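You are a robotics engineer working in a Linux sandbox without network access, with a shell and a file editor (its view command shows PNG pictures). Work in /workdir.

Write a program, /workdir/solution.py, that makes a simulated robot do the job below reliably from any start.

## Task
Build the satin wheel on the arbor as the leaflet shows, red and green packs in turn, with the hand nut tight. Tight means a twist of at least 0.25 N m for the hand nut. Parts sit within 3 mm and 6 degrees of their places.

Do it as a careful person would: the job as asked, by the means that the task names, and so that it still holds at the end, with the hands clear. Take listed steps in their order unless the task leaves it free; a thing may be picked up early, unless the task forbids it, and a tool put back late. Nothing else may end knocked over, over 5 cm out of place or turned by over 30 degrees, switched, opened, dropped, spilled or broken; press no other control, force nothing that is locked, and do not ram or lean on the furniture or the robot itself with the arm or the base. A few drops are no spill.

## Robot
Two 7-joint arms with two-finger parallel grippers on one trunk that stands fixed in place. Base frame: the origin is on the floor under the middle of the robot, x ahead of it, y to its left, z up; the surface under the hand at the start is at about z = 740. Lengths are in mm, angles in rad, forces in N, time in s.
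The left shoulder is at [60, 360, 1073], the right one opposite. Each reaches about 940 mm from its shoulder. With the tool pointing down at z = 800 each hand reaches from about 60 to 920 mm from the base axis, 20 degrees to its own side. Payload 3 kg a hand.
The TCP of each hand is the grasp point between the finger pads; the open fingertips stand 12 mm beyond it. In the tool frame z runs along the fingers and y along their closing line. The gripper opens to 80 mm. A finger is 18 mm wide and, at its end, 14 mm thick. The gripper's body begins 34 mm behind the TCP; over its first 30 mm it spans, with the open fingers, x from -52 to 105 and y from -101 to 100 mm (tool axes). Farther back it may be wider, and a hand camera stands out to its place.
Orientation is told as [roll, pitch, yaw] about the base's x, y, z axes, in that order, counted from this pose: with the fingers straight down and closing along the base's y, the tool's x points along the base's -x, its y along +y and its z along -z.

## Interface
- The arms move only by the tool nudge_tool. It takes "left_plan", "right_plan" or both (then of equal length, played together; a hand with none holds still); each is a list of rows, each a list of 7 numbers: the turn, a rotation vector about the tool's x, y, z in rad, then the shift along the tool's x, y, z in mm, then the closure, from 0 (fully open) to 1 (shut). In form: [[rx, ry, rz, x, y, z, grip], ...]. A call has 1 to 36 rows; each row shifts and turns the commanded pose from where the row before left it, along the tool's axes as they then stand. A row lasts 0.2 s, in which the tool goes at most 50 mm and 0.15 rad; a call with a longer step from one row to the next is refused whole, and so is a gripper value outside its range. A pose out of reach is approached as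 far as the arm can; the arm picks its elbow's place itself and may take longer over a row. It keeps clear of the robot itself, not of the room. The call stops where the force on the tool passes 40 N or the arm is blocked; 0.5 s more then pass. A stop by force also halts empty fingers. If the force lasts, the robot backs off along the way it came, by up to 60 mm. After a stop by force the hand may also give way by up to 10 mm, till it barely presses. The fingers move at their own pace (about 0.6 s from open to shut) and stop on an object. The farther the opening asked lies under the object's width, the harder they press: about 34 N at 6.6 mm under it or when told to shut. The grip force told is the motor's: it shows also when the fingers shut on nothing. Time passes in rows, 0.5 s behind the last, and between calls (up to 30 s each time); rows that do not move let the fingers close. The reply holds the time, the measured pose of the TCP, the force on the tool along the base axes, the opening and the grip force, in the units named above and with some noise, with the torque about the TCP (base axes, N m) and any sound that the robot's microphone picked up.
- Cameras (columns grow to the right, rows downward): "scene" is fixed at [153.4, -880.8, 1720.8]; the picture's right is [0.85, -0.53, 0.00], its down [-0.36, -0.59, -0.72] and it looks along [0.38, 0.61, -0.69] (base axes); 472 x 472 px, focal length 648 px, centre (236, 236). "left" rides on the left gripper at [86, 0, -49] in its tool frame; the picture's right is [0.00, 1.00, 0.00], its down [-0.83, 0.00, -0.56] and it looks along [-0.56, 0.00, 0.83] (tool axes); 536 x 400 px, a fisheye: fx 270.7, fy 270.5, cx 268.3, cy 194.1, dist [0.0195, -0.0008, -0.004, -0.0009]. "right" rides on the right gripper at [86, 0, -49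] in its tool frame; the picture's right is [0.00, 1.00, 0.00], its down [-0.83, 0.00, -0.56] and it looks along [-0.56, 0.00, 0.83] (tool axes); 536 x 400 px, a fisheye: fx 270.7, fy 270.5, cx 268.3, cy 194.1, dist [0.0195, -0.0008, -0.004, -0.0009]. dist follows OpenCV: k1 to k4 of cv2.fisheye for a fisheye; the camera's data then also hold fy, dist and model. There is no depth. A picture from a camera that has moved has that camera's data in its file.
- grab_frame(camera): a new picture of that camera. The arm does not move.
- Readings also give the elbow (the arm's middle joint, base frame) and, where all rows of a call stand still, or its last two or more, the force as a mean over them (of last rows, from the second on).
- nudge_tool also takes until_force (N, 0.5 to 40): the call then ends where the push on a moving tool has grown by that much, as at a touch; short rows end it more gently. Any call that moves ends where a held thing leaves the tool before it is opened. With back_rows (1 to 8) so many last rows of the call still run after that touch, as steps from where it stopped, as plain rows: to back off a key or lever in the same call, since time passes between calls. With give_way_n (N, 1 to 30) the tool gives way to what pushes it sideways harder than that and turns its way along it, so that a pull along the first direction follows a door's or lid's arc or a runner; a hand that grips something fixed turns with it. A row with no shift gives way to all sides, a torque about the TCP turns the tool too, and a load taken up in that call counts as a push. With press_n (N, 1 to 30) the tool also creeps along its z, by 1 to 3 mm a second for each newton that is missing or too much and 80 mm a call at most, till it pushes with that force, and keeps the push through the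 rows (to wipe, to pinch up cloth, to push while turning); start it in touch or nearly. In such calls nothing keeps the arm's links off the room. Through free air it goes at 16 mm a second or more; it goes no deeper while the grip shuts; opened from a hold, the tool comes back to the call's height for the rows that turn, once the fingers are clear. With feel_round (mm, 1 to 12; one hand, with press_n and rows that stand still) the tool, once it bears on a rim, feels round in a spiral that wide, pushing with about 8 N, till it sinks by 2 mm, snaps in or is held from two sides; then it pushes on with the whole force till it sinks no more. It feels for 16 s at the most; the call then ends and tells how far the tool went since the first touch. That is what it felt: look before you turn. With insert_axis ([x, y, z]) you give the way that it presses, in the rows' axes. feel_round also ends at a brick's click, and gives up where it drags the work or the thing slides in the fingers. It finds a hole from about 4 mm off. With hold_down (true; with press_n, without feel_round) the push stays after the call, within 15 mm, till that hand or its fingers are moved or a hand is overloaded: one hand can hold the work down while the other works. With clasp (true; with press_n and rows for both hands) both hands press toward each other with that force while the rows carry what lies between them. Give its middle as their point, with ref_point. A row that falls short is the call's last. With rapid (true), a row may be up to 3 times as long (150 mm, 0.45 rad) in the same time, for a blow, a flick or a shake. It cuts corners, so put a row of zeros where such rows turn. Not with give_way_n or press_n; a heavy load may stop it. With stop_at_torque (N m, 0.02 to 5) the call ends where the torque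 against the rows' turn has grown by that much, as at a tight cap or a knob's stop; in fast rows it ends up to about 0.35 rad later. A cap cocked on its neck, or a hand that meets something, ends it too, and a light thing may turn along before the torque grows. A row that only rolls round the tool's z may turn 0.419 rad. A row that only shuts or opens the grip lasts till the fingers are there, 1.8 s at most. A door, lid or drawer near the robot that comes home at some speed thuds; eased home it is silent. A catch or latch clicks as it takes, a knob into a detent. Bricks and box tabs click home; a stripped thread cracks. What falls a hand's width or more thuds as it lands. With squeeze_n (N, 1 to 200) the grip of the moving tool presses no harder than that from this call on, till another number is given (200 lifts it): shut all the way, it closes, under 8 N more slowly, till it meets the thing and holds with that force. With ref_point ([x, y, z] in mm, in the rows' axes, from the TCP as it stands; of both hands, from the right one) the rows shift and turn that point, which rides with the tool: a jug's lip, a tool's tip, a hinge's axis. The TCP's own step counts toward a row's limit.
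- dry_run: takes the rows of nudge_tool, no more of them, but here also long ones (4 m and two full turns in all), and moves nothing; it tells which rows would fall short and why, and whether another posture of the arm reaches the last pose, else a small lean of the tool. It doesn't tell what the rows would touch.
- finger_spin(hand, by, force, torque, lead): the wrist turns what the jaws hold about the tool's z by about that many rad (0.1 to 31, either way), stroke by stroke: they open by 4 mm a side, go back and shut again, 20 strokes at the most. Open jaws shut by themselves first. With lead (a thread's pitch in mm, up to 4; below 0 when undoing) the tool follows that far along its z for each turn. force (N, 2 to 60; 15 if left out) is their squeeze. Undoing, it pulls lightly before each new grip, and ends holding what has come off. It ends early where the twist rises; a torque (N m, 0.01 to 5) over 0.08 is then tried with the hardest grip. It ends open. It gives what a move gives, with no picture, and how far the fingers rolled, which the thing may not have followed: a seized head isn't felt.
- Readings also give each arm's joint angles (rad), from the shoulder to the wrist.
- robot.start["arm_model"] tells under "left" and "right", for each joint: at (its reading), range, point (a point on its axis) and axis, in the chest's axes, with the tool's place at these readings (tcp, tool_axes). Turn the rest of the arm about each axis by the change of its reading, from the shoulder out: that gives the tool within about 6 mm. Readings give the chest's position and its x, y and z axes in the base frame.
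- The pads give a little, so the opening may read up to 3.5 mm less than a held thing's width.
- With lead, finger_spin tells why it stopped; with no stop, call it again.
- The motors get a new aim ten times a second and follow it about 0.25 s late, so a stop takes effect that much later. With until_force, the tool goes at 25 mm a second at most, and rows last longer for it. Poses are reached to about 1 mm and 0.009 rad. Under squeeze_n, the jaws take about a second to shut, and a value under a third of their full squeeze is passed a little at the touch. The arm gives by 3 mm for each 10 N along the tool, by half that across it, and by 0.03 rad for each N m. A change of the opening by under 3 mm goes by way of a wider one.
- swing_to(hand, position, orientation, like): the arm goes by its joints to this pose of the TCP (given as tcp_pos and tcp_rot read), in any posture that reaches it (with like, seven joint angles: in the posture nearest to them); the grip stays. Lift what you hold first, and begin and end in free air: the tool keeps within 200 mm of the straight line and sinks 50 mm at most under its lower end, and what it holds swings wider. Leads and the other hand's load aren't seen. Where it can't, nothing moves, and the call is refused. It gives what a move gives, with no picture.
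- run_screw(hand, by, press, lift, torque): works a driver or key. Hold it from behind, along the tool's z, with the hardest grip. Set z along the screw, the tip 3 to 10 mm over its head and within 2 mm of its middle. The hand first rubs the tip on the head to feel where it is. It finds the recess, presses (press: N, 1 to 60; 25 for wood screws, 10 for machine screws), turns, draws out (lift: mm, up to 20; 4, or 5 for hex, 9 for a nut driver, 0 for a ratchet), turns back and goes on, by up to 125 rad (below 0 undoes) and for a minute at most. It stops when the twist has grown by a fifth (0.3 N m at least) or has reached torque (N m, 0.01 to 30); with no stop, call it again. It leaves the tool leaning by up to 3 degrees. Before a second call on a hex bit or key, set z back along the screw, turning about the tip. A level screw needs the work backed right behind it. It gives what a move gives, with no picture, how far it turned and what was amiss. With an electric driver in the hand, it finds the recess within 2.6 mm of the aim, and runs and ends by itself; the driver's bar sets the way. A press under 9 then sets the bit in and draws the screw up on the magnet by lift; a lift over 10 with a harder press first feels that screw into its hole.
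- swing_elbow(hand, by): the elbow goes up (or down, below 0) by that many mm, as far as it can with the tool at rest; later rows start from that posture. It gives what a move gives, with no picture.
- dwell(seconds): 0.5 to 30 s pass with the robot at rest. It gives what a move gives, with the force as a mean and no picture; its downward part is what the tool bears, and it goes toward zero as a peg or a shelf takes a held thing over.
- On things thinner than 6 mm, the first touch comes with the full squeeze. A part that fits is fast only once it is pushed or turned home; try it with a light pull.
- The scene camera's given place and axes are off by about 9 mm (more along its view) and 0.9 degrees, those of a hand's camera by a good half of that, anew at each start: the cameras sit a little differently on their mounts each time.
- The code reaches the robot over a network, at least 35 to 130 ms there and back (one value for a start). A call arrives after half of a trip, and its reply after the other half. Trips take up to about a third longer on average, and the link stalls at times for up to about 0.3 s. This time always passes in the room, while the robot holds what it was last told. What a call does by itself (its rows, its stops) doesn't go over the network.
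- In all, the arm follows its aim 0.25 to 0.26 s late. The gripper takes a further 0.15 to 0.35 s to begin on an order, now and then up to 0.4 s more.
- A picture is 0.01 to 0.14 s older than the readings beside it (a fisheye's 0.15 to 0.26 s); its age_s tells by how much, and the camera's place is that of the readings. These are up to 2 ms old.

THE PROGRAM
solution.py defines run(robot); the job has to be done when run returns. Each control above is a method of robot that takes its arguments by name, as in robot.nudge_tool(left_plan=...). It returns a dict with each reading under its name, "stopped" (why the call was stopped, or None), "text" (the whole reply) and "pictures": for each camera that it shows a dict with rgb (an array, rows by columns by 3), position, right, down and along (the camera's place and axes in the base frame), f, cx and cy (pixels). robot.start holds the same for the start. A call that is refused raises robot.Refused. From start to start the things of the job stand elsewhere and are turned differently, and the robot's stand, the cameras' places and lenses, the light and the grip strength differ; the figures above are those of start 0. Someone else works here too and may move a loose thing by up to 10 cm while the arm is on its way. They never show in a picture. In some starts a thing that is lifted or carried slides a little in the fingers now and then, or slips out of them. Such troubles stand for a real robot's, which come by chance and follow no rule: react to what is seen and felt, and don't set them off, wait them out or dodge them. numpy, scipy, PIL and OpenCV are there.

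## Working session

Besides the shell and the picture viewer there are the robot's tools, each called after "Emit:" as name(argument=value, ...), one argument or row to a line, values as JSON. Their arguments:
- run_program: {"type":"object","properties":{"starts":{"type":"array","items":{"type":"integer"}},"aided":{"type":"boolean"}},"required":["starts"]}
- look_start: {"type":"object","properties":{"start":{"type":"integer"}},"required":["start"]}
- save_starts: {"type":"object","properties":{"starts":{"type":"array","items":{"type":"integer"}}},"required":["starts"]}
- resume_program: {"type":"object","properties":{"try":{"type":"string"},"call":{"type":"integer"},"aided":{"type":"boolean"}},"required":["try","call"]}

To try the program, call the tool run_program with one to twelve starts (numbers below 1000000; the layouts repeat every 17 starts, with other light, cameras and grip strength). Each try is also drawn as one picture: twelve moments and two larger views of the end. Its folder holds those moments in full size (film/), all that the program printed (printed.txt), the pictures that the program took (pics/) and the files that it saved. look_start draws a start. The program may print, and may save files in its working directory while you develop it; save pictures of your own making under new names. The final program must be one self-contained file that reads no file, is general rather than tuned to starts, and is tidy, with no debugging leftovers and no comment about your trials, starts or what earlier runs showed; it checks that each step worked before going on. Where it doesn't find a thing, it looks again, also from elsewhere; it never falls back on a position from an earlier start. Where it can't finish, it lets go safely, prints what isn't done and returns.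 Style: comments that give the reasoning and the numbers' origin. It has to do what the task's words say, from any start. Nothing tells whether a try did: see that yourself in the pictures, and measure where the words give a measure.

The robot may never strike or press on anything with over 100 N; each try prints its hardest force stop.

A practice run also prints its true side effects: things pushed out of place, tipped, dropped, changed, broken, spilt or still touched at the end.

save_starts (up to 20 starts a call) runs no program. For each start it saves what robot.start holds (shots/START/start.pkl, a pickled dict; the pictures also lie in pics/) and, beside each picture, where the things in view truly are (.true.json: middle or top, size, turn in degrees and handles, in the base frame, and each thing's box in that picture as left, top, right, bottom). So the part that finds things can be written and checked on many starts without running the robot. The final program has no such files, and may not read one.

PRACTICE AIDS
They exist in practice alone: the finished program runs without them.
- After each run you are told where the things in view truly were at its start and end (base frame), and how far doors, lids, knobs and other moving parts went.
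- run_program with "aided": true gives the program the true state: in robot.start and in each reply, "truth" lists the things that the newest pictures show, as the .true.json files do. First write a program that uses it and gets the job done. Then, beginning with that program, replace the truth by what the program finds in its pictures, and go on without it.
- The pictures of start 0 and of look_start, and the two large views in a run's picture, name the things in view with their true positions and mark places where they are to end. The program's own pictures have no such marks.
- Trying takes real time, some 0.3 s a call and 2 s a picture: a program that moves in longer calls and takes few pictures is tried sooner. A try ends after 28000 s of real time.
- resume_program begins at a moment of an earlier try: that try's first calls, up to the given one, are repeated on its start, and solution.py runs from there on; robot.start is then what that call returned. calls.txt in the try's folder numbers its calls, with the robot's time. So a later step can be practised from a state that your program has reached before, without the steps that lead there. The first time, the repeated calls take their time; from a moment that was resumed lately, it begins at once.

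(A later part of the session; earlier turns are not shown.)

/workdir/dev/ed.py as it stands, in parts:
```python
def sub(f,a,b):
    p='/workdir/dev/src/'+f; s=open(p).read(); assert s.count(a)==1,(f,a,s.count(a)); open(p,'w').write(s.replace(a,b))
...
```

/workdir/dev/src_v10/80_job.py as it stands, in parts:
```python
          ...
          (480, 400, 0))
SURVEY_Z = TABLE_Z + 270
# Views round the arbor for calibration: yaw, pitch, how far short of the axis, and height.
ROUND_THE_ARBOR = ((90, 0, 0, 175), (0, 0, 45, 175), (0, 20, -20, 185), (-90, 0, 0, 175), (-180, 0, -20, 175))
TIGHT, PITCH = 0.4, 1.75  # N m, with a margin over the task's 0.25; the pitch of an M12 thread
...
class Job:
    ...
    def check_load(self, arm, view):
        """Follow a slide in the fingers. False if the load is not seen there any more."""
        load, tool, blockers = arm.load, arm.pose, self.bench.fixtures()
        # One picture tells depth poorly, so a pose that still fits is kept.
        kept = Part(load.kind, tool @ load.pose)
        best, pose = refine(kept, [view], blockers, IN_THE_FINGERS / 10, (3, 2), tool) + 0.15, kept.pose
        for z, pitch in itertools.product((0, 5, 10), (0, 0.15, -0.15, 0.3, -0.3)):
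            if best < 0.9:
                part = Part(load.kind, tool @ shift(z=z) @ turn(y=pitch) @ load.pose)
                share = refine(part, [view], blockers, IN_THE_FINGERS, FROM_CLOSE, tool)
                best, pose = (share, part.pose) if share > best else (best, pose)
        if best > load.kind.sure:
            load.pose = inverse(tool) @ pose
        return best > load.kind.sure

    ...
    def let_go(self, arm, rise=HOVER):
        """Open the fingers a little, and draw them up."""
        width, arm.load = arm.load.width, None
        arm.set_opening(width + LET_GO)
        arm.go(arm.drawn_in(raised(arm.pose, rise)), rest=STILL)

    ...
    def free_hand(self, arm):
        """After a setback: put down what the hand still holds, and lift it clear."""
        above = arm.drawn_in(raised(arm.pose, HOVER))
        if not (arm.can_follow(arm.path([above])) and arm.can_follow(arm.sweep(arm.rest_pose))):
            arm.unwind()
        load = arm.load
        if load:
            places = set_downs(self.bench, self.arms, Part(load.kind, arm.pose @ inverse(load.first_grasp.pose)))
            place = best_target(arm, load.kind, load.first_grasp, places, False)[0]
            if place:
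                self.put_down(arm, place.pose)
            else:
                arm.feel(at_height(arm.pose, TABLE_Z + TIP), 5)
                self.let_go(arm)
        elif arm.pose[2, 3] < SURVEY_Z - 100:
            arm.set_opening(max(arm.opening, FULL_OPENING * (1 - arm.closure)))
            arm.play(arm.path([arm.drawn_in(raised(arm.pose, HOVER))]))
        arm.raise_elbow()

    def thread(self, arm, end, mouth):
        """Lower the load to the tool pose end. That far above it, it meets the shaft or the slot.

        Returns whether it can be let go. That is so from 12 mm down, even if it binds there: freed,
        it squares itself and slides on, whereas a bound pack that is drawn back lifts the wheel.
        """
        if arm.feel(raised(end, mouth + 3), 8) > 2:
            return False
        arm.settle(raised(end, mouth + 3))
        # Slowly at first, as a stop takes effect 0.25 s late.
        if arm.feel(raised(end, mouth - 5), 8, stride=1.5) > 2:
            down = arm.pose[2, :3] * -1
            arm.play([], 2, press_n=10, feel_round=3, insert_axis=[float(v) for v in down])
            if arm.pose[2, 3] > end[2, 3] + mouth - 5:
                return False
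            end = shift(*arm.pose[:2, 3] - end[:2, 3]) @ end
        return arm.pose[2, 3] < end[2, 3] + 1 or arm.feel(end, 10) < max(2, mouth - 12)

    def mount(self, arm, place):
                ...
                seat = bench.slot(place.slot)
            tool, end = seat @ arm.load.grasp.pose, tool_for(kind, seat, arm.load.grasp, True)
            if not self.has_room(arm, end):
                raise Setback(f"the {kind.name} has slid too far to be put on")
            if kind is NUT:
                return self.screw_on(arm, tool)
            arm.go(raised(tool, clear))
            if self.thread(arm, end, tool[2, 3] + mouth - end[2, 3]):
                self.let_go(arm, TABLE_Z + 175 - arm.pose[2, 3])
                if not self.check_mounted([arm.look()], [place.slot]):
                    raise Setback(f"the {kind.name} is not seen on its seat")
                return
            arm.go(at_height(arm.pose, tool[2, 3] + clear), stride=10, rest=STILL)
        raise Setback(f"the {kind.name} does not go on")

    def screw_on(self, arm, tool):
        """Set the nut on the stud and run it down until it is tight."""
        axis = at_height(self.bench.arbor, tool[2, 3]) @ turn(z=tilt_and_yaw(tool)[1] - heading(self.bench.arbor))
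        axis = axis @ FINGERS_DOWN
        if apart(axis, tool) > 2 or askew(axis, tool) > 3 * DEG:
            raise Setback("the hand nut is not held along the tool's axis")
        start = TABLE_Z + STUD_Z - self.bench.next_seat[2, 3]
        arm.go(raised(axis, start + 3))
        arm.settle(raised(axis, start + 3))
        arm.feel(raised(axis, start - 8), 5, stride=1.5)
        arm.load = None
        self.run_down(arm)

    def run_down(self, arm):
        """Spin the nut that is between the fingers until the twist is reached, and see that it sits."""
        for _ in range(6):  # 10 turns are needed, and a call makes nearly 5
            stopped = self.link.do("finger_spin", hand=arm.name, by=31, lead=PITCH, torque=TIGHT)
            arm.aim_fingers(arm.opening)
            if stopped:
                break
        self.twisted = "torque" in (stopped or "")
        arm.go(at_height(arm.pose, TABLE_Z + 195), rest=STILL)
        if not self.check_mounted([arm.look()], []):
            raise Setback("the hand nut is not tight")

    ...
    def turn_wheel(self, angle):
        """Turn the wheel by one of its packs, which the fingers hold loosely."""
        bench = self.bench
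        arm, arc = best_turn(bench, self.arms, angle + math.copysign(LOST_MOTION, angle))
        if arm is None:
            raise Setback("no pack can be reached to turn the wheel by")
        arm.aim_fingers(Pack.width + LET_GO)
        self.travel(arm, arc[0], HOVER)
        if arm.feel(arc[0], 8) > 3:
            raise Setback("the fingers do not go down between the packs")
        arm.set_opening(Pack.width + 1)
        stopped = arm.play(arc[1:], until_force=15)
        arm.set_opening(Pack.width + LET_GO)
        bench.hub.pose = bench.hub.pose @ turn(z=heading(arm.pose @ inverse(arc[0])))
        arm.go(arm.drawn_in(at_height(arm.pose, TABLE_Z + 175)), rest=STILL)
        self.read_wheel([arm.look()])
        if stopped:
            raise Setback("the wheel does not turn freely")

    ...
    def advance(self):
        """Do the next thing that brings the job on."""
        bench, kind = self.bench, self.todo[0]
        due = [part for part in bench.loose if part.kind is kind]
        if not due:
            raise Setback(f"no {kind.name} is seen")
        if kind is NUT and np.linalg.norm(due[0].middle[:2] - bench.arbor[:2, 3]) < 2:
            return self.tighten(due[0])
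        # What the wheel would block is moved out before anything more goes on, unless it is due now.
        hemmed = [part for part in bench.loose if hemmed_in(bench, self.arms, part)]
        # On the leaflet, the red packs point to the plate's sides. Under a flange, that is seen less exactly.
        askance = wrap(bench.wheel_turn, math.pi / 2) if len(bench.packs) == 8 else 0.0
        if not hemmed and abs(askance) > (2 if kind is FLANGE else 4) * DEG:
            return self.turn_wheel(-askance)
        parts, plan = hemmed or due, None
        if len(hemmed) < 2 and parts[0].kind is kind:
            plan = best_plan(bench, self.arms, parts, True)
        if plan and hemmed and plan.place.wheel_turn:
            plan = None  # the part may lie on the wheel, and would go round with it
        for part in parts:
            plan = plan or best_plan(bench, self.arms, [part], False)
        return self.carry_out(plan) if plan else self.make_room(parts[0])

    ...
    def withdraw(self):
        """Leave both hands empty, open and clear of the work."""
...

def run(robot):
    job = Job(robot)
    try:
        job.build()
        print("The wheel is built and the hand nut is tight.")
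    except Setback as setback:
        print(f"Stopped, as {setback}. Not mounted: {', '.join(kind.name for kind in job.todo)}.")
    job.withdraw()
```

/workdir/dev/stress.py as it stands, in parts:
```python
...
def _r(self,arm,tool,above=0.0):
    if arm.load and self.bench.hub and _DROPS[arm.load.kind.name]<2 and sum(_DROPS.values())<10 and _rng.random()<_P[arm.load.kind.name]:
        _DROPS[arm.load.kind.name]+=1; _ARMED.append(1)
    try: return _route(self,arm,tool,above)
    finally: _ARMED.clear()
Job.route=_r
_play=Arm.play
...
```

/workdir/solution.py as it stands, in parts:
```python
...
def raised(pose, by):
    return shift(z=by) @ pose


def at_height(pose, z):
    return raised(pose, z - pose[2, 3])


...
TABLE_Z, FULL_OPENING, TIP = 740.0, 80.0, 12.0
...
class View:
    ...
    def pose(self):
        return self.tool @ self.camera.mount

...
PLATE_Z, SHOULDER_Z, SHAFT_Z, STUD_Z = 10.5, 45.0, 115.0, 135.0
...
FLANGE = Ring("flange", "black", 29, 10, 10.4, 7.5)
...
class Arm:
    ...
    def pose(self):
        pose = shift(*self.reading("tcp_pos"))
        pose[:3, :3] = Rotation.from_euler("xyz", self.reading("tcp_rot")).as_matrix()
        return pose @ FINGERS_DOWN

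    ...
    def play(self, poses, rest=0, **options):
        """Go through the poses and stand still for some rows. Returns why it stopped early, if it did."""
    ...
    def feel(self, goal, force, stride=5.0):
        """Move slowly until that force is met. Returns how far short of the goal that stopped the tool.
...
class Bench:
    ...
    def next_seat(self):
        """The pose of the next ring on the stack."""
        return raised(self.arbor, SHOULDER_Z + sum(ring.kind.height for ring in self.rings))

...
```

```bash
cd /workdir; cat > /tmp/e3.py <<'EOF'
exec(open('/workdir/dev/ed.py').read())
sub('80_job.py','''        # On the leaflet, the red packs point to the plate's sides. Under a flange, that is seen less exactly.
''','''        # On the leaflet, the red packs point to the plate's sides. 1.5 degrees take 1.2 of the 3 mm
        # allowed, and leave the rest for a pack's play. Under a flange, the turn is seen less exactly.
''')
sub('80_job.py','(2 if kind is FLANGE else 4)','(1.5 if kind is FLANGE else 3.5)')
sub('80_job.py','''    job.withdraw()''','''    finally:
        job.withdraw()''')
sub('80_job.py','''        """After a setback: put down what the hand still holds, and lift it clear."""''','''        """Put down what the hand still holds, and get the arm clear of the work and fit to go on."""''')
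sub('80_job.py','''        if arm.feel(raised(end, mouth + 3), 8) > 2:
            return False''','''        if arm.feel(raised(end, mouth + 3), 8) > 2:  # 8 N is well over the readings' noise, and harms nothing
            return False''')
sub('80_job.py','''        # One picture tells depth poorly, so a pose that still fits is kept.
''','''        # One picture tells depth poorly, so a pose that still fits is kept. Else slides out of the
        # fingers and swings about the pads are tried, in steps that the fit can bridge.
''')
sub('80_job.py','''        start = TABLE_Z + STUD_Z - self.bench.next_seat[2, 3]
''','''        start = TABLE_Z + STUD_Z - self.bench.next_seat[2, 3]  # so far over its seat, it meets the stud
''')
sub('80_job.py','''def run(robot):
''','''def run(robot):
    """Do the job, and end with the hands empty and clear however far it got."""
''')
sub('80_job.py','''SURVEY_Z = TABLE_Z + 270
''','''SURVEY_Z = TABLE_Z + 270
LOOK_Z = TABLE_Z + 175  # from here the camera sees the whole wheel, and the fingertips clear the stud
''')
sub('80_job.py','self.let_go(arm, TABLE_Z + 175 - arm.pose[2, 3])','self.let_go(arm, LOOK_Z - arm.pose[2, 3])')
sub('80_job.py','at_height(arm.pose, TABLE_Z + 175)','at_height(arm.pose, LOOK_Z)')
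sub('80_job.py','at_height(arm.pose, TABLE_Z + 195)','at_height(arm.pose, LOOK_Z + 20)')
EOF
python3 /tmp/e3.py; dev/build.sh; awk 'length>120{print FILENAME":"FNR": "length}' solution.py; grep -nE "print\(|open\(|truth|pickle|TODO|debug|start [0-9]|trial|earlier|runs? " solution.py | cut -c1-150; wc solution.py; cp solution.py dev/final_v11.py; cp -r dev/src dev/src_v11
```

```text
615:    """Fleece sheets in a clamp with a T-shaped foot; x runs from the foot to the fleece's end."""
1881:        """Set the nut on the stud and run it down until it is tight."""
2025:                print(f"Setback: {setback}.")
2040:                print(f"While withdrawing: {setback}.")
2048:        print("The wheel is built and the hand nut is tight.")
2050:        print(f"Stopped, as {setback}. Not mounted: {', '.join(kind.name for kind in job.todo)}.")
  2052  13158 101751 solution.py
```

Emit:
run_program(
  starts=[2001,2002,2003,2004,2005,2006],
)

```text
start 2001: the program ran to its end; ended at 773 s after 393 calls; force stops 0; side effects: none; picture: runs/030_start2001/film.png
truly, at the start (base frame, mm): wheel flange middle [792.0, -55.0, 745.0], turned 131.0 degrees; wheel flange middle [508.0, -189.0, 745.0], turned -163.0 degrees; slotted hub middle [427.0, 62.0, 760.0], turned -109.0 degrees; red fleece pack middle [483.0, 259.0, 748.0], turned -82.0 degrees; red fleece pack middle [842.0, 311.0, 760.0], turned 15.0 degrees; red fleece pack middle [554.0, 509.0, 760.0], turned 110.0 degrees; red fleece pack middle [703.0, 347.0, 760.0], turned 129.0 degrees; green fleece pack middle [481.0, -100.0, 760.0], turned 81.0 degrees; green fleece pack middle [720.0, -103.0, 760.0], turned -93.0 degrees; green fleece pack middle [532.0, -360.0, 760.0],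 turned -69.0 degrees; green fleece pack middle [592.0, -217.0, 767.0], turned -179.0 degrees; brass collar middle [778.0, -284.0, 746.0], turned 137.0 degrees; hand nut middle [634.0, -75.0, 753.0], turned 173.0 degrees; pack rack middle [553.0, 275.0, 748.0], turned -74.0 degrees; pack rack middle [641.0, -288.0, 748.0], turned -87.0 degrees
truly, at the end (base frame, mm): wheel flange middle [670.0, 30.0, 840.0], turned 42.0 degrees; wheel flange middle [670.0, 30.0, 790.0], turned -170.0 degrees; slotted hub middle [670.0, 30.0, 815.0], turned -90.0 degrees; red fleece pack middle [622.0, 29.0, 814.0], turned -180.0 degrees; red fleece pack middle [717.0, 31.0, 814.0], turned 0.0 degrees; red fleece pack middle [670.0, -18.0, 814.0], turned -90.0 degrees; red fleece pack middle [669.0, 78.0, 814.0], turned 90.0 degrees; green fleece pack middle [636.0, 64.0, 814.0], turned 135.0 degrees; green fleece pack middle [704.0, -3.0, 814.0], turned -45.0 degrees; green fleece pack middle [703.0, 64.0, 814.0], turned 45.0 degrees; green fleece pack middle [636.0, -4.0, 814.0], turned -135.0 degrees; brass collar middle [670.0, 30.0, 851.0], turned 131.0 degrees; hand nut middle [670.0, 30.0, 870.0], turned -47.0 degrees; pack rack middle [553.0, 275.0, 748.0], turned -74.0 degrees; pack rack middle [642.0, -288.0, 748.0], turned -87.0 degrees
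The wheel is built and the hand nut is tight.

start 2002: the program ran to its end; ended at 787 s after 397 calls; force stops 0; side effects: none; picture: runs/030_start2002/film.png
truly, at the start (base frame, mm): wheel flange middle [500.0, 268.0, 745.0], turned 120.0 degrees; wheel flange middle [558.0, -121.0, 745.0], turned 37.0 degrees; slotted hub middle [562.0, 5.0, 760.0], turned 124.0 degrees; red fleece pack middle [639.0, 193.0, 760.0], turned -127.0 degrees; red fleece pack middle [497.0, 454.0, 760.0], turned -94.0 degrees; red fleece pack middle [581.0, 264.0, 760.0], turned -100.0 degrees; red fleece pack middle [776.0, 392.0, 760.0], turned -49.0 degrees; green fleece pack middle [826.0, -4.0, 760.0], turned 14.0 degrees; green fleece pack middle [819.0, -204.0, 760.0], turned -3.0 degrees; green fleece pack middle [733.0, -57.0, 760.0], turned -18.0 degrees; green fleece pack middle [919.0, -267.0, 760.0], turned 122.0 degrees; brass collar middle [822.0, 181.0, 746.0], turned -117.0 degrees; hand nut middle [738.0, 212.0, 753.0], turned 50.0 degrees; pack rack middle [685.0, 390.0, 748.0], turned -90.0 degrees
truly, at the end (base frame, mm): wheel flange middle [720.0, 80.0, 790.0], turned 121.0 degrees; wheel flange middle [720.0, 80.0, 840.0], turned 81.0 degrees; slotted hub middle [720.0, 80.0, 815.0], turned 134.0 degrees; red fleece pack middle [720.0, 32.0, 814.0], turned -91.0 degrees; red fleece pack middle [721.0, 128.0, 814.0], turned 89.0 degrees; red fleece pack middle [672.0, 81.0, 814.0], turned 179.0 degrees; red fleece pack middle [768.0, 79.0, 814.0], turned -1.0 degrees; green fleece pack middle [686.0, 47.0, 814.0], turned -136.0 degrees; green fleece pack middle [687.0, 114.0, 814.0], turned 134.0 degrees; green fleece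 pack middle [754.0, 46.0, 814.0], turned -46.0 degrees; green fleece pack middle [754.0, 114.0, 814.0], turned 44.0 degrees; brass collar middle [720.0, 80.0, 851.0], turned -120.0 degrees; hand nut middle [720.0, 80.0, 870.0], turned -3.0 degrees; pack rack middle [685.0, 390.0, 748.0], turned -90.0 degrees
The wheel is built and the hand nut is tight.

start 2003: the program ran to its end; ended at 942 s after 515 calls; force stops 0; side effects: none; picture: runs/030_start2003/film.png
truly, at the start (base frame, mm): wheel flange middle [598.0, 31.0, 745.0], turned -164.0 degrees; wheel flange middle [702.0, -142.0, 745.0], turned 178.0 degrees; slotted hub middle [496.0, 198.0, 760.0], turned 64.0 degrees; red fleece pack middle [798.0, 224.0, 760.0], turned -165.0 degrees; red fleece pack middle [512.0, 22.0, 760.0], turned -44.0 degrees; red fleece pack middle [780.0, 151.0, 760.0], turned 41.0 degrees; red fleece pack middle [512.0, 111.0, 760.0], turned 48.0 degrees; green fleece pack middle [564.0, -40.0, 760.0], turned 175.0 degrees; green fleece pack middle [784.0, -342.0, 760.0], turned -65.0 degrees; green fleece pack middle [654.0, -80.0, 760.0], turned -172.0 degrees; green fleece pack middle [516.0, -326.0, 760.0], turned 61.0 degrees; brass collar middle [628.0, 123.0, 746.0], turned 162.0 degrees; hand nut middle [840.0, 2.0, 753.0], turned 73.0 degrees; pack rack middle [685.0, -280.0, 748.0], turned -90.0 degrees; pack rack middle [685.0, 340.0, 748.0], turned -90.0 degrees
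truly, at the end (base frame, mm): wheel flange middle [720.0, 30.0, 790.0], turned -152.0 degrees; wheel flange middle [720.0, 30.0, 840.0], turned 90.0 degrees; slotted hub middle [720.0, 30.0, 815.0], turned 179.0 degrees; red fleece pack middle [672.0, 31.0, 814.0], turned 179.0 degrees; red fleece pack middle [767.0, 29.0, 814.0], turned -1.0 degrees; red fleece pack middle [719.0, 78.0, 814.0], turned 92.0 degrees; red fleece pack middle [719.0, -18.0, 814.0], turned -91.0 degrees; green fleece pack middle [685.0, -3.0, 814.0], turned -136.0 degrees; green fleece pack middle [752.0, -4.0, 814.0], turned -46.0 degrees; green fleece pack middle [754.0, 63.0, 814.0], turned 44.0 degrees; green fleece pack middle [686.0, 65.0, 814.0], turned 134.0 degrees; brass collar middle [720.0, 30.0, 851.0], turned 82.0 degrees; hand nut middle [720.0, 30.0, 870.0], turned 166.0 degrees; pack rack middle [685.0, 340.0, 748.0], turned -90.0 degrees; pack rack middle [685.0, -280.0, 748.0], turned -90.0 degrees
Setback: the red pack has slid too far to be put on.
Setback: the red pack is not in the fingers.
The wheel is built and the hand nut is tight.

start 2004: the program ran to its end; ended at 843 s after 424 calls; force stops 0; side effects: none; picture: runs/030_start2004/film.png
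truly, at the start (base frame, mm): wheel flange middle [619.0, 163.0, 745.0], turned 93.0 degrees; wheel flange middle [760.0, -16.0, 745.0], turned -77.0 degrees; slotted hub middle [746.0, 305.0, 760.0], turned -47.0 degrees; red fleece pack middle [753.0, 155.0, 760.0], turned 133.0 degrees; red fleece pack middle [853.0, 358.0, 760.0], turned -56.0 degrees; red fleece pack middle [521.0, 176.0, 760.0], turned -130.0 degrees; red fleece pack middle [529.0, 271.0, 760.0], turned -24.0 degrees; green fleece pack middle [552.0, -185.0, 748.0], turned 100.0 degrees; green fleece pack middle [462.0, -277.0, 760.0], turned -9.0 degrees; green fleece pack middle [716.0, -244.0, 760.0], turned -133.0 degrees; green fleece pack middle [904.0, -299.0, 760.0], turned 120.0 degrees; brass collar middle [469.0, 49.0, 746.0], turned 177.0 degrees; hand nut middle [637.0, -127.0, 753.0], turned 10.0 degrees; pack rack middle [635.0, 340.0, 748.0], turned -90.0 degrees; pack rack middle [623.0, -273.0, 748.0], turned -94.0 degrees
truly, at the end (base frame, mm): wheel flange middle [670.0, 30.0, 840.0], turned 91.0 degrees; wheel flange middle [670.0, 30.0, 790.0], turned -167.0 degrees; slotted hub middle [670.0, 30.0, 815.0], turned -135.0 degrees; red fleece pack middle [671.0, 78.0, 814.0], turned 87.0 degrees; red fleece pack middle [623.0, 30.0, 814.0], turned -180.0 degrees; red fleece pack middle [718.0, 31.0, 814.0], turned 0.0 degrees; red fleece pack middle [671.0, -18.0, 814.0], turned -90.0 degrees; green fleece pack middle [704.0, 64.0, 814.0], turned 45.0 degrees; green fleece pack middle [636.0, 64.0, 814.0], turned 135.0 degrees; green fleece pack middle [704.0, -4.0, 814.0], turned -45.0 degrees; green fleece pack middle [637.0, -4.0, 814.0], turned -135.0 degrees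; brass collar middle [670.0, 30.0, 851.0], turned 89.0 degrees; hand nut middle [670.0, 30.0, 870.0], turned -59.0 degrees; pack rack middle [635.0, 340.0, 748.0], turned -90.0 degrees; pack rack middle [623.0, -273.0, 748.0], turned -94.0 degrees
The wheel is built and the hand nut is tight.

start 2005: the program ran to its end; ended at 945 s after 503 calls; force stops 0; side effects: none; picture: runs/030_start2005/film.png
truly, at the start (base frame, mm): wheel flange middle [464.0, 405.0, 745.0], turned 76.0 degrees; wheel flange middle [494.0, -163.0, 745.0], turned -53.0 degrees; slotted hub middle [684.0, 167.0, 760.0], turned 141.0 degrees; red fleece pack middle [578.0, 151.0, 760.0], turned 4.0 degrees; red fleece pack middle [747.0, 256.0, 760.0], turned -97.0 degrees; red fleece pack middle [763.0, 344.0, 760.0], turned -124.0 degrees; red fleece pack middle [470.0, 82.0, 760.0], turned -96.0 degrees; green fleece pack middle [765.0, -113.0, 760.0], turned 13.0 degrees; green fleece pack middle [574.0, -23.0, 760.0], turned -109.0 degrees; green fleece pack middle [462.0, -327.0, 760.0], turned 105.0 degrees; green fleece pack middle [764.0, -188.0, 760.0], turned 155.0 degrees; brass collar middle [782.0, 82.0, 746.0], turned 36.0 degrees; hand nut middle [789.0, -38.0, 753.0], turned -104.0 degrees; pack rack middle [635.0, 340.0, 748.0], turned -90.0 degrees; pack rack middle [635.0, -280.0, 748.0], turned -90.0 degrees; leaflet middle [954.0, 137.0, 873.0], turned -89.0 degrees
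truly, at the end (base frame, mm): wheel flange middle [670.0, 30.0, 790.0], turned -9.0 degrees; wheel flange middle [670.0, 30.0, 840.0], turned -8.0 degrees; slotted hub middle [670.0, 30.0, 815.0], turned 135.0 degrees; red fleece pack middle [670.0, 78.0, 814.0], turned 90.0 degrees; red fleece pack middle [718.0, 31.0, 814.0], turned 0.0 degrees; red fleece pack middle [623.0, 30.0, 814.0], turned -180.0 degrees; red fleece pack middle [671.0, -18.0, 814.0], turned -90.0 degrees; green fleece pack middle [704.0, 65.0, 814.0], turned 45.0 degrees; green fleece pack middle [637.0, -4.0, 814.0], turned -135.0 degrees; green fleece pack middle [636.0, 64.0, 814.0], turned 135.0 degrees; green fleece pack middle [704.0, -3.0, 814.0], turned -45.0 degrees; brass collar middle [670.0, 30.0, 851.0], turned -150.0 degrees; hand nut middle [670.0, 30.0, 870.0], turned 19.0 degrees; pack rack middle [635.0, 340.0, 748.0], turned -90.0 degrees; pack rack middle [635.0, -280.0, 748.0], turned -90.0 degrees
Setback: the hand nut is not in the fingers.
The wheel is built and the hand nut is tight.

start 2006: the program ran to its end; ended at 1148 s after 668 calls; force stops 0; side effects: none; picture: runs/030_start2006/film.png
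truly, at the start (base frame, mm): wheel flange middle [788.0, 372.0, 745.0], turned 78.0 degrees; wheel flange middle [709.0, 137.0, 745.0], turned 99.0 degrees; slotted hub middle [741.0, -213.0, 760.0], turned -109.0 degrees; red fleece pack middle [789.0, 257.0, 760.0], turned 108.0 degrees; red fleece pack middle [473.0, 139.0, 760.0], turned 17.0 degrees; red fleece pack middle [550.0, 36.0, 760.0], turned 14.0 degrees; red fleece pack middle [810.0, 12.0, 760.0], turned 94.0 degrees; green fleece pack middle [712.0, -127.0, 760.0], turned -38.0 degrees; green fleece pack middle [475.0, -253.0, 760.0], turned 98.0 degrees; green fleece pack middle [585.0, -177.0, 760.0], turned 3.0 degrees; green fleece pack middle [747.0, -350.0, 760.0], turned -125.0 degrees; brass collar middle [510.0, -103.0, 746.0], turned -57.0 degrees; hand nut middle [556.0, -254.0, 753.0], turned 89.0 degrees; pack rack middle [635.0, -330.0, 748.0], turned -90.0 degrees; pack rack middle [635.0, 290.0, 748.0], turned -90.0 degrees
truly, at the end (base frame, mm): wheel flange middle [670.0, -19.0, 840.0], turned 77.0 degrees; wheel flange middle [670.0, -20.0, 790.0], turned 95.0 degrees; slotted hub middle [670.0, -19.0, 815.0], turned -90.0 degrees; red fleece pack middle [623.0, -19.0, 814.0], turned 180.0 degrees; red fleece pack middle [670.0, -67.0, 814.0], turned -90.0 degrees; red fleece pack middle [670.0, 28.0, 814.0], turned 90.0 degrees; red fleece pack middle [718.0, -20.0, 814.0], turned 0.0 degrees; green fleece pack middle [704.0, -53.0, 814.0], turned -45.0 degrees; green fleece pack middle [637.0, 15.0, 814.0], turned 135.0 degrees; green fleece pack middle [705.0, 14.0, 814.0], turned 45.0 degrees; green fleece pack middle [636.0, -53.0, 814.0], turned -135.0 degrees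; brass collar middle [670.0, -19.0, 851.0], turned -59.0 degrees; hand nut middle [670.0, -20.0, 870.0], turned -61.0 degrees; pack rack middle [635.0, -330.0, 748.0], turned -90.0 degrees; pack rack middle [635.0, 290.0, 748.0], turned -90.0 degrees
Setback: the red pack is not in the fingers.
Setback: the red pack is not in the fingers.
Setback: the green pack is not in the fingers.
The wheel is built and the hand nut is tight.
```

```bash
cd /workdir; cmp solution.py dev/final_v11.py && echo same; wc -l solution.py; ls
```

```text
same
2052 solution.py
__pycache__
dev
pics
runs
shots
solution.py
start0
viz
```

Emit:
run_program(
  starts=[2007,2008,2009,2010,2011,2012],
)

```text
start 2007: the program ran to its end; ended at 1322 s after 747 calls; force stops 0; side effects: none; picture: runs/031_start2007/film.png
truly, at the start (base frame, mm): wheel flange middle [737.0, -119.0, 745.0], turned 109.0 degrees; wheel flange middle [611.0, 100.0, 745.0], turned 11.0 degrees; slotted hub middle [806.0, 157.0, 760.0], turned 69.0 degrees; red fleece pack middle [759.0, 416.0, 768.0], turned -43.0 degrees; red fleece pack middle [611.0, 190.0, 760.0], turned -116.0 degrees; red fleece pack middle [892.0, 330.0, 760.0], turned -7.0 degrees; red fleece pack middle [673.0, 12.0, 760.0], turned 73.0 degrees; green fleece pack middle [640.0, -180.0, 760.0], turned -172.0 degrees; green fleece pack middle [845.0, -311.0, 760.0], turned 32.0 degrees; green fleece pack middle [654.0, -434.0, 760.0], turned 50.0 degrees; green fleece pack middle [875.0, -190.0, 760.0], turned 40.0 degrees; brass collar middle [725.0, 141.0, 746.0], turned 7.0 degrees; hand nut middle [610.0, -48.0, 753.0], turned 31.0 degrees; pack rack middle [735.0, -280.0, 748.0], turned -90.0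 degrees; pack rack middle [719.0, 330.0, 748.0], turned -88.0 degrees
truly, at the end (base frame, mm): wheel flange middle [770.0, 30.0, 840.0], turned 113.0 degrees; wheel flange middle [770.0, 30.0, 790.0], turned -8.0 degrees; slotted hub middle [770.0, 31.0, 815.0], turned 0.0 degrees; red fleece pack middle [770.0, -17.0, 814.0], turned -90.0 degrees; red fleece pack middle [769.0, 78.0, 814.0], turned 90.0 degrees; red fleece pack middle [818.0, 31.0, 814.0], turned 0.0 degrees; red fleece pack middle [722.0, 30.0, 814.0], turned -180.0 degrees; green fleece pack middle [803.0, 65.0, 814.0], turned 45.0 degrees; green fleece pack middle [736.0, -3.0, 814.0], turned -135.0 degrees; green fleece pack middle [804.0, -3.0, 814.0], turned -45.0 degrees; green fleece pack middle [737.0, 65.0, 814.0], turned 133.0 degrees; brass collar middle [770.0, 30.0, 851.0], turned 44.0 degrees; hand nut middle [770.0, 30.0, 870.0], turned -13.0 degrees; pack rack middle [719.0, 330.0, 748.0], turned -88.0 degrees
Setback: the red pack is not in the fingers.
Setback: the hand nut is not in the fingers.
Setback: the hand nut is not in the fingers.
Setback: the hand nut is not where it should be.
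The wheel is built and the hand nut is tight.

start 2008: the program ran to its end; ended at 819 s after 431 calls; force stops 0; side effects: none; picture: runs/031_start2008/film.png
truly, at the start (base frame, mm): wheel flange middle [834.0, 220.0, 745.0], turned 39.0 degrees; wheel flange middle [812.0, -181.0, 745.0], turned -34.0 degrees; slotted hub middle [627.0, 63.0, 760.0], turned -50.0 degrees; red fleece pack middle [545.0, 261.0, 760.0], turned 28.0 degrees; red fleece pack middle [778.0, 350.0, 760.0], turned -19.0 degrees; red fleece pack middle [623.0, 244.0, 760.0], turned 101.0 degrees; red fleece pack middle [750.0, 86.0, 760.0], turned 43.0 degrees; green fleece pack middle [596.0, -445.0, 760.0], turned 40.0 degrees; green fleece pack middle [908.0, -384.0, 760.0], turned -57.0 degrees; green fleece pack middle [877.0, -278.0, 760.0], turned 32.0 degrees; green fleece pack middle [677.0, -254.0, 768.0], turned 162.0 degrees; brass collar middle [534.0, -105.0, 746.0], turned 54.0 degrees; hand nut middle [816.0, -93.0, 753.0], turned -165.0 degrees; pack rack middle [685.0, 290.0, 748.0], turned -90.0 degrees; pack rack middle [702.0, -308.0, 748.0], turned -91.0 degrees
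truly, at the end (base frame, mm): wheel flange middle [720.0, -19.0, 840.0], turned 39.0 degrees; wheel flange middle [720.0, -20.0, 790.0], turned -14.0 degrees; slotted hub middle [720.0, -20.0, 815.0], turned 45.0 degrees; red fleece pack middle [767.0, -20.0, 814.0], turned 0.0 degrees; red fleece pack middle [719.0, -67.0, 814.0], turned -90.0 degrees; red fleece pack middle [719.0, 28.0, 814.0], turned 93.0 degrees; red fleece pack middle [672.0, -19.0, 814.0], turned 180.0 degrees; green fleece pack middle [686.0, 15.0, 814.0], turned 135.0 degrees; green fleece pack middle [685.0, -53.0, 814.0], turned -135.0 degrees; green fleece pack middle [754.0, 14.0, 814.0], turned 44.0 degrees; green fleece pack middle [753.0, -54.0, 814.0], turned -45.0 degrees; brass collar middle [720.0, -20.0, 851.0], turned 53.0 degrees; hand nut middle [720.0, -20.0, 870.0], turned -165.0 degrees; pack rack middle [685.0, 290.0, 748.0], turned -90.0 degrees; pack rack middle [702.0, -306.0, 748.0], turned -91.0 degrees
The wheel is built and the hand nut is tight.

start 2009: the program ran to its end; ended at 749 s after 390 calls; force stops 0; side effects: none; picture: runs/031_start2009/film.png
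truly, at the start (base frame, mm): wheel flange middle [545.0, 45.0, 745.0], turned -66.0 degrees; wheel flange middle [628.0, 77.0, 745.0], turned -179.0 degrees; slotted hub middle [460.0, -176.0, 760.0], turned -89.0 degrees; red fleece pack middle [812.0, 294.0, 760.0], turned -50.0 degrees; red fleece pack middle [712.0, 93.0, 760.0], turned 71.0 degrees; red fleece pack middle [737.0, 273.0, 760.0], turned 29.0 degrees; red fleece pack middle [768.0, 168.0, 760.0], turned 122.0 degrees; green fleece pack middle [797.0, -147.0, 760.0], turned -102.0 degrees; green fleece pack middle [538.0, -333.0, 760.0], turned 42.0 degrees; green fleece pack middle [634.0, -516.0, 760.0], turned -145.0 degrees; green fleece pack middle [598.0, -255.0, 760.0], turned 6.0 degrees; brass collar middle [818.0, -279.0, 746.0], turned 150.0 degrees; hand nut middle [632.0, -190.0, 753.0], turned 161.0 degrees; pack rack middle [635.0, -380.0, 748.0], turned -90.0 degrees; pack rack middle [635.0, 240.0, 748.0], turned -90.0 degrees
truly, at the end (base frame, mm): wheel flange middle [670.0, -70.0, 790.0], turned -65.0 degrees; wheel flange middle [670.0, -70.0, 840.0], turned -175.0 degrees; slotted hub middle [670.0, -70.0, 815.0], turned -90.0 degrees; red fleece pack middle [623.0, -70.0, 814.0], turned -180.0 degrees; red fleece pack middle [718.0, -70.0, 814.0], turned 0.0 degrees; red fleece pack middle [670.0, -118.0, 814.0], turned -90.0 degrees; red fleece pack middle [670.0, -22.0, 814.0], turned 90.0 degrees; green fleece pack middle [637.0, -103.0, 814.0], turned -135.0 degrees; green fleece pack middle [704.0, -36.0, 814.0], turned 45.0 degrees; green fleece pack middle [704.0, -103.0, 814.0], turned -45.0 degrees; green fleece pack middle [637.0, -36.0, 814.0], turned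 135.0 degrees; brass collar middle [670.0, -70.0, 851.0], turned 168.0 degrees; hand nut middle [670.0, -70.0, 870.0], turned 79.0 degrees; pack rack middle [635.0, -380.0, 748.0], turned -90.0 degrees
The wheel is built and the hand nut is tight.

start 2010: the program ran to its end; ended at 881 s after 462 calls; force stops 0; side effects: none; picture: runs/031_start2010/film.png
truly, at the start (base frame, mm): wheel flange middle [613.0, -6.0, 745.0], turned 44.0 degrees; wheel flange middle [781.0, 172.0, 745.0], turned -110.0 degrees; slotted hub middle [482.0, 456.0, 760.0], turned 31.0 degrees; red fleece pack middle [505.0, 112.0, 760.0], turned -2.0 degrees; red fleece pack middle [869.0, 415.0, 760.0], turned 63.0 degrees; red fleece pack middle [748.0, 385.0, 760.0], turned -129.0 degrees; red fleece pack middle [470.0, 249.0, 760.0], turned 112.0 degrees; green fleece pack middle [595.0, -100.0, 768.0], turned 72.0 degrees; green fleece pack middle [762.0, -149.0, 760.0], turned -26.0 degrees; green fleece pack middle [488.0, 41.0, 760.0], turned -99.0 degrees; green fleece pack middle [459.0, -62.0, 760.0], turned 108.0 degrees; brass collar middle [446.0, -173.0, 746.0], turned -89.0 degrees; hand nut middle [675.0, 246.0, 753.0], turned -95.0 degrees; pack rack middle [635.0, -180.0, 748.0], turned -90.0 degrees; pack rack middle [635.0, 440.0, 748.0], turned -90.0 degrees; leaflet middle [945.0, 61.0, 873.0], turned -93.0 degrees
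truly, at the end (base frame, mm): wheel flange middle [670.0, 130.0, 840.0], turned 2.0 degrees; wheel flange middle [670.0, 130.0, 790.0], turned -102.0 degrees; slotted hub middle [670.0, 130.0, 815.0], turned -44.0 degrees; red fleece pack middle [671.0, 82.0, 814.0], turned -89.0 degrees; red fleece pack middle [669.0, 178.0, 814.0], turned 91.0 degrees; red fleece pack middle [718.0, 131.0, 814.0], turned 1.0 degrees; red fleece pack middle [622.0, 129.0, 814.0], turned -179.0 degrees; green fleece pack middle [637.0, 95.0, 814.0], turned -134.0 degrees; green fleece pack middle [635.0, 163.0, 814.0], turned 136.0 degrees; green fleece pack middle [703.0, 165.0, 814.0], turned 46.0 degrees; green fleece pack middle [705.0, 97.0, 814.0], turned -44.0 degrees; brass collar middle [670.0, 130.0, 851.0], turned -37.0 degrees; hand nut middle [670.0, 130.0, 870.0], turned -179.0 degrees; pack rack middle [635.0, 440.0, 748.0], turned -90.0 degrees
Setback: the hub is not where it should be.
The wheel is built and the hand nut is tight.

start 2011: the program ran to its end; ended at 774 s after 397 calls; force stops 0; side effects: none; picture: runs/031_start2011/film.png
truly, at the start (base frame, mm): wheel flange middle [491.0, 142.0, 745.0], turned -97.0 degrees; wheel flange middle [488.0, -50.0, 745.0], turned -5.0 degrees; slotted hub middle [783.0, 122.0, 760.0], turned 127.0 degrees; red fleece pack middle [591.0, 494.0, 760.0], turned -90.0 degrees; red fleece pack middle [811.0, 412.0, 760.0], turned 54.0 degrees; red fleece pack middle [746.0, 220.0, 760.0], turned -31.0 degrees; red fleece pack middle [467.0, 172.0, 760.0], turned 24.0 degrees; green fleece pack middle [804.0, -241.0, 760.0], turned 78.0 degrees; green fleece pack middle [705.0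, -100.0, 760.0], turned -16.0 degrees; green fleece pack middle [494.0, -253.0, 760.0], turned -71.0 degrees; green fleece pack middle [796.0, -328.0, 760.0], turned 49.0 degrees; brass collar middle [665.0, 184.0, 746.0], turned 50.0 degrees; hand nut middle [543.0, -154.0, 753.0], turned -107.0 degrees; pack rack middle [635.0, -280.0, 748.0], turned -90.0 degrees; pack rack middle [635.0, 340.0, 748.0], turned -90.0 degrees
truly, at the end (base frame, mm): wheel flange middle [670.0, 30.0, 790.0], turned -97.0 degrees; wheel flange middle [670.0, 30.0, 840.0], turned -5.0 degrees; slotted hub middle [670.0, 31.0, 815.0], turned 44.0 degrees; red fleece pack middle [717.0, 30.0, 814.0], turned -1.0 degrees; red fleece pack middle [622.0, 31.0, 814.0], turned 179.0 degrees; red fleece pack middle [668.0, -17.0, 814.0], turned -94.0 degrees; red fleece pack middle [670.0, 78.0, 814.0], turned 89.0 degrees; green fleece pack middle [704.0, 64.0, 814.0], turned 44.0 degrees; green fleece pack middle [703.0, -3.0, 814.0], turned -46.0 degrees; green fleece pack middle [636.0, -3.0, 814.0], turned -136.0 degrees; green fleece pack middle [636.0, 65.0, 814.0], turned 134.0 degrees; brass collar middle [670.0, 30.0, 851.0], turned 61.0 degrees; hand nut middle [670.0, 30.0, 870.0], turned -179.0 degrees; pack rack middle [635.0, 340.0, 748.0], turned -90.0 degrees; pack rack middle [635.0, -280.0, 748.0], turned -90.0 degrees
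The wheel is built and the hand nut is tight.

start 2012: the program ran to its end; ended at 748 s after 382 calls; force stops 0; side effects: none; picture: runs/031_start2012/film.png
truly, at the start (base frame, mm): wheel flange middle [516.0, 217.0, 745.0], turned 124.0 degrees; wheel flange middle [561.0, -11.0, 745.0], turned -90.0 degrees; slotted hub middle [779.0, -33.0, 760.0], turned 167.0 degrees; red fleece pack middle [436.0, 297.0, 760.0], turned 153.0 degrees; red fleece pack middle [775.0, 224.0, 760.0], turned -37.0 degrees; red fleece pack middle [636.0, 198.0, 760.0], turned 98.0 degrees; red fleece pack middle [508.0, 411.0, 760.0], turned 89.0 degrees; green fleece pack middle [632.0, -207.0, 768.0], turned -176.0 degrees; green fleece pack middle [464.0, -188.0, 760.0], turned 20.0 degrees; green fleece pack middle [539.0, -292.0, 760.0], turned -51.0 degrees; green fleece pack middle [776.0, -159.0, 760.0], turned 92.0 degrees; brass collar middle [669.0, -71.0, 746.0], turned -126.0 degrees; hand nut middle [785.0, 110.0, 753.0], turned 67.0 degrees; pack rack middle [635.0, -230.0, 748.0], turned -90.0 degrees; pack rack middle [635.0, 390.0, 748.0], turned -90.0 degrees
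truly, at the end (base frame, mm): wheel flange middle [670.0, 80.0, 790.0], turned 149.0 degrees; wheel flange middle [670.0, 80.0, 840.0], turned -86.0 degrees; slotted hub middle [670.0, 80.0, 815.0], turned -89.0 degrees; red fleece pack middle [671.0, 33.0, 814.0], turned -89.0 degrees; red fleece pack middle [718.0, 81.0, 814.0], turned 1.0 degrees; red fleece pack middle [622.0, 79.0, 814.0], turned -179.0 degrees; red fleece pack middle [669.0, 128.0, 814.0], turned 91.0 degrees; green fleece pack middle [705.0, 47.0, 814.0], turned -44.0 degrees; green fleece pack middle [637.0, 46.0, 814.0], turned -134.0 degrees; green fleece pack middle [636.0, 113.0, 814.0], turned 136.0 degrees; green fleece pack middle [703.0, 115.0, 814.0], turned 46.0 degrees; brass collar middle [670.0, 80.0, 851.0], turned -122.0 degrees; hand nut middle [670.0, 80.0, 870.0], turned -89.0 degrees; pack rack middle [635.0, 390.0, 748.0], turned -90.0 degrees
The wheel is built and the hand nut is tight.
```

View /workdir/runs/031_start2007/film.png

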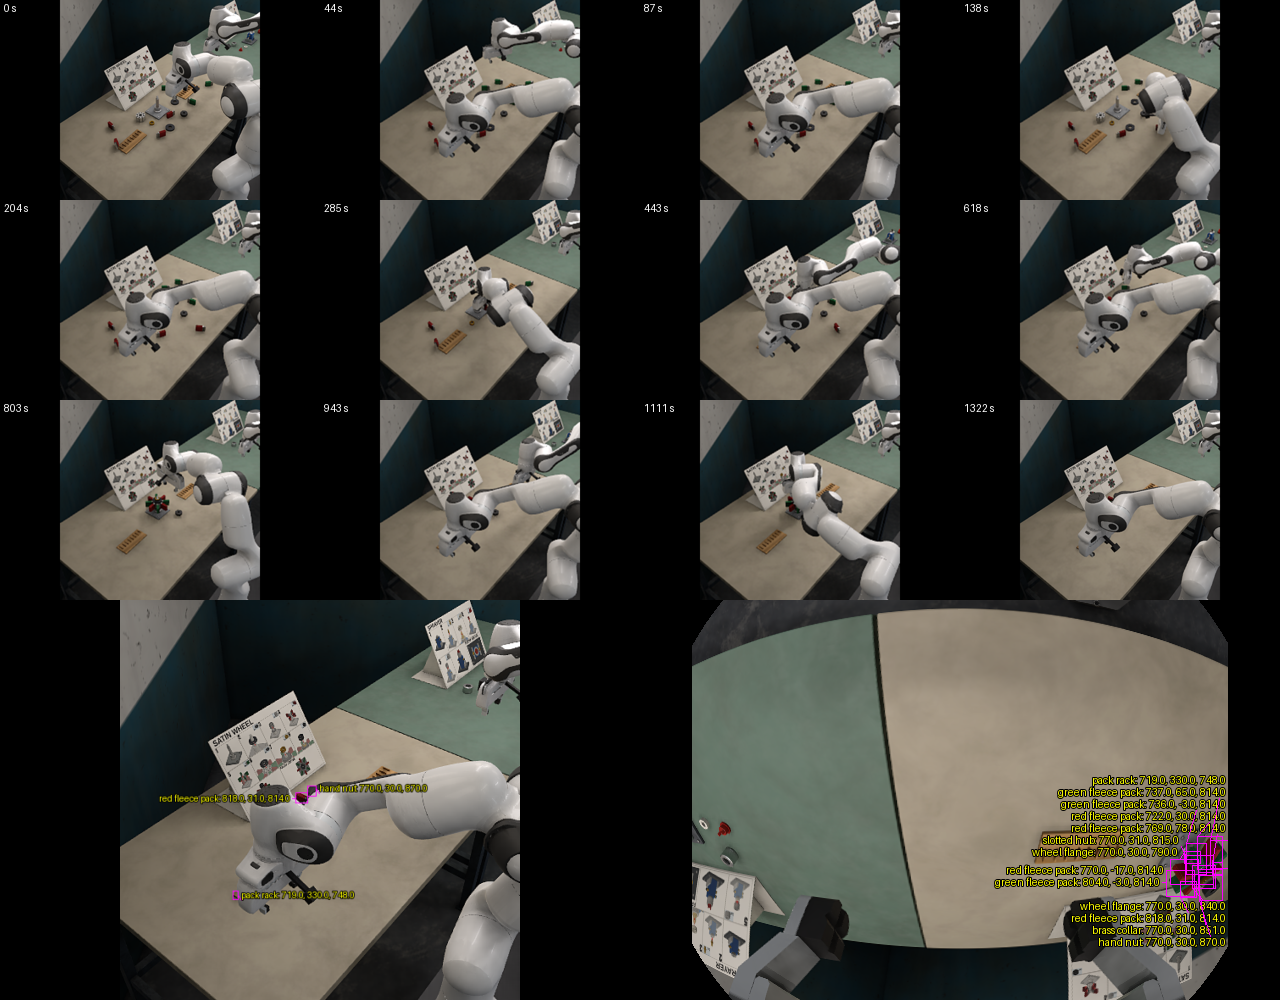

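View /workdir/runs/031_start2010/film.png

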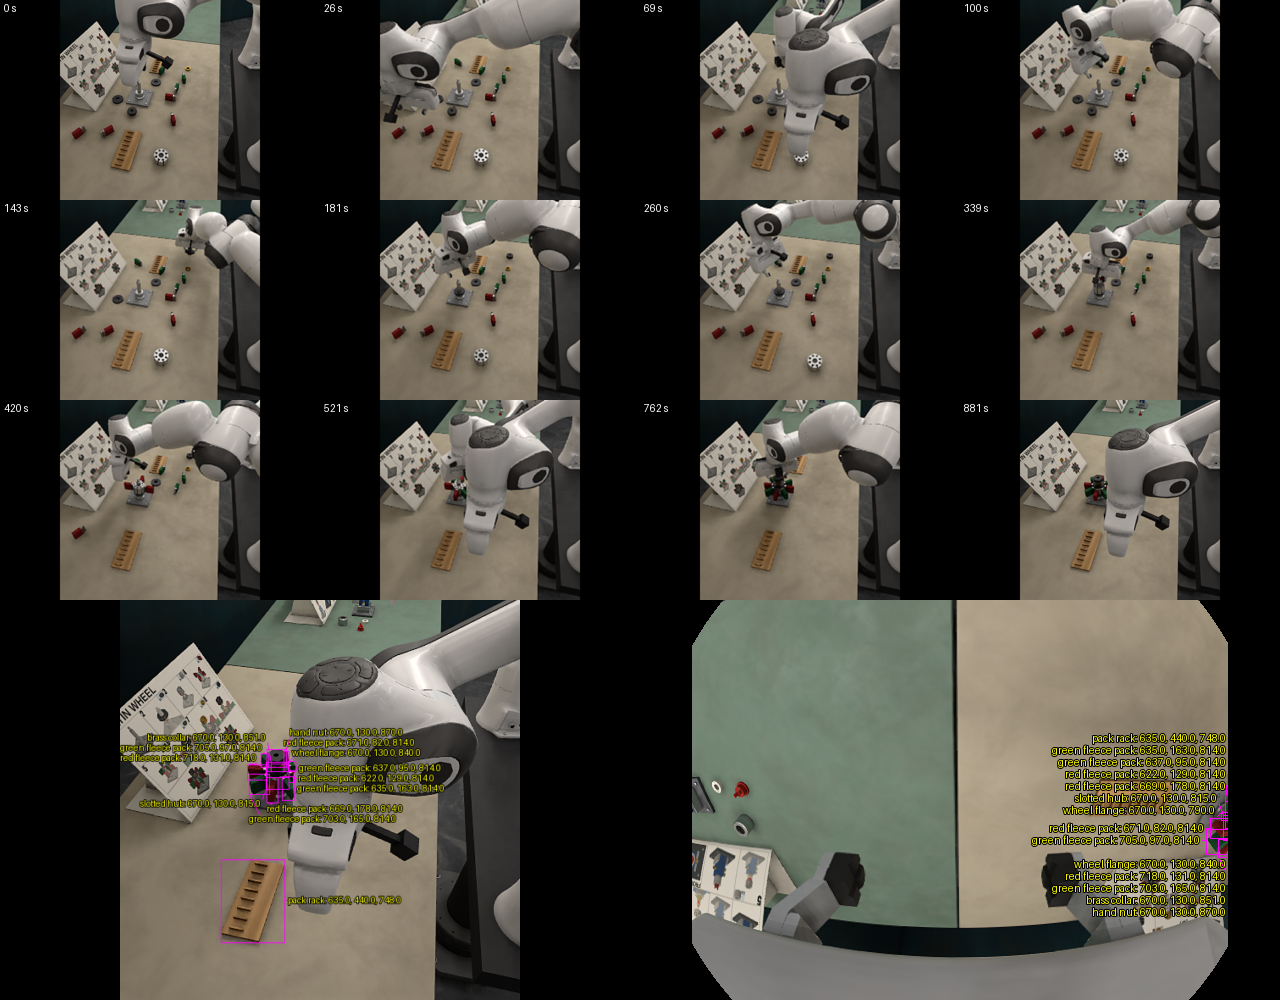

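```bash
cd /workdir; ls runs/031_start2007; head -5 runs/031_start2007/calls.txt | cut -c1-300; echo; grep -n "finger_spin" runs/031_start20*/calls.txt | cut -c1-330
```

```text
calls.txt
film
film.png
pics
printed.txt
solution.py
1 0.1 s dry_run
2 3.1 s nudge_tool
3 4.0 s swing_elbow
4 4.1 s dry_run
5 6.5 s nudge_tool

runs/031_start2007/calls.txt:733:733 1200.1 s finger_spin
runs/031_start2007/calls.txt:734:734 1270.3 s finger_spin
runs/031_start2007/calls.txt:735:735 1311.3 s finger_spin
runs/031_start2008/calls.txt:416:416 701.5 s finger_spin
runs/031_start2008/calls.txt:417:417 768.2 s finger_spin
runs/031_start2008/calls.txt:418:418 806.2 s finger_spin
runs/031_start2009/calls.txt:376:376 637.8 s finger_spin
runs/031_start2009/calls.txt:377:377 702.0 s finger_spin
runs/031_start2009/calls.txt:378:378 738.8 s finger_spin
runs/031_start2010/calls.txt:448:448 762.5 s finger_spin
runs/031_start2010/calls.txt:449:449 830.3 s finger_spin
runs/031_start2010/calls.txt:450:450 869.5 s finger_spin
runs/031_start2011/calls.txt:383:383 659.0 s finger_spin
runs/031_start2011/calls.txt:384:384 724.9 s finger_spin
runs/031_start2011/calls.txt:385:385 762.6 s finger_spin
runs/031_start2012/calls.txt:368:368 632.4 s finger_spin
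runs/031_start2012/calls.txt:369:369 699.0 s finger_spin
runs/031_start2012/calls.txt:370:370 736.7 s finger_spin
```

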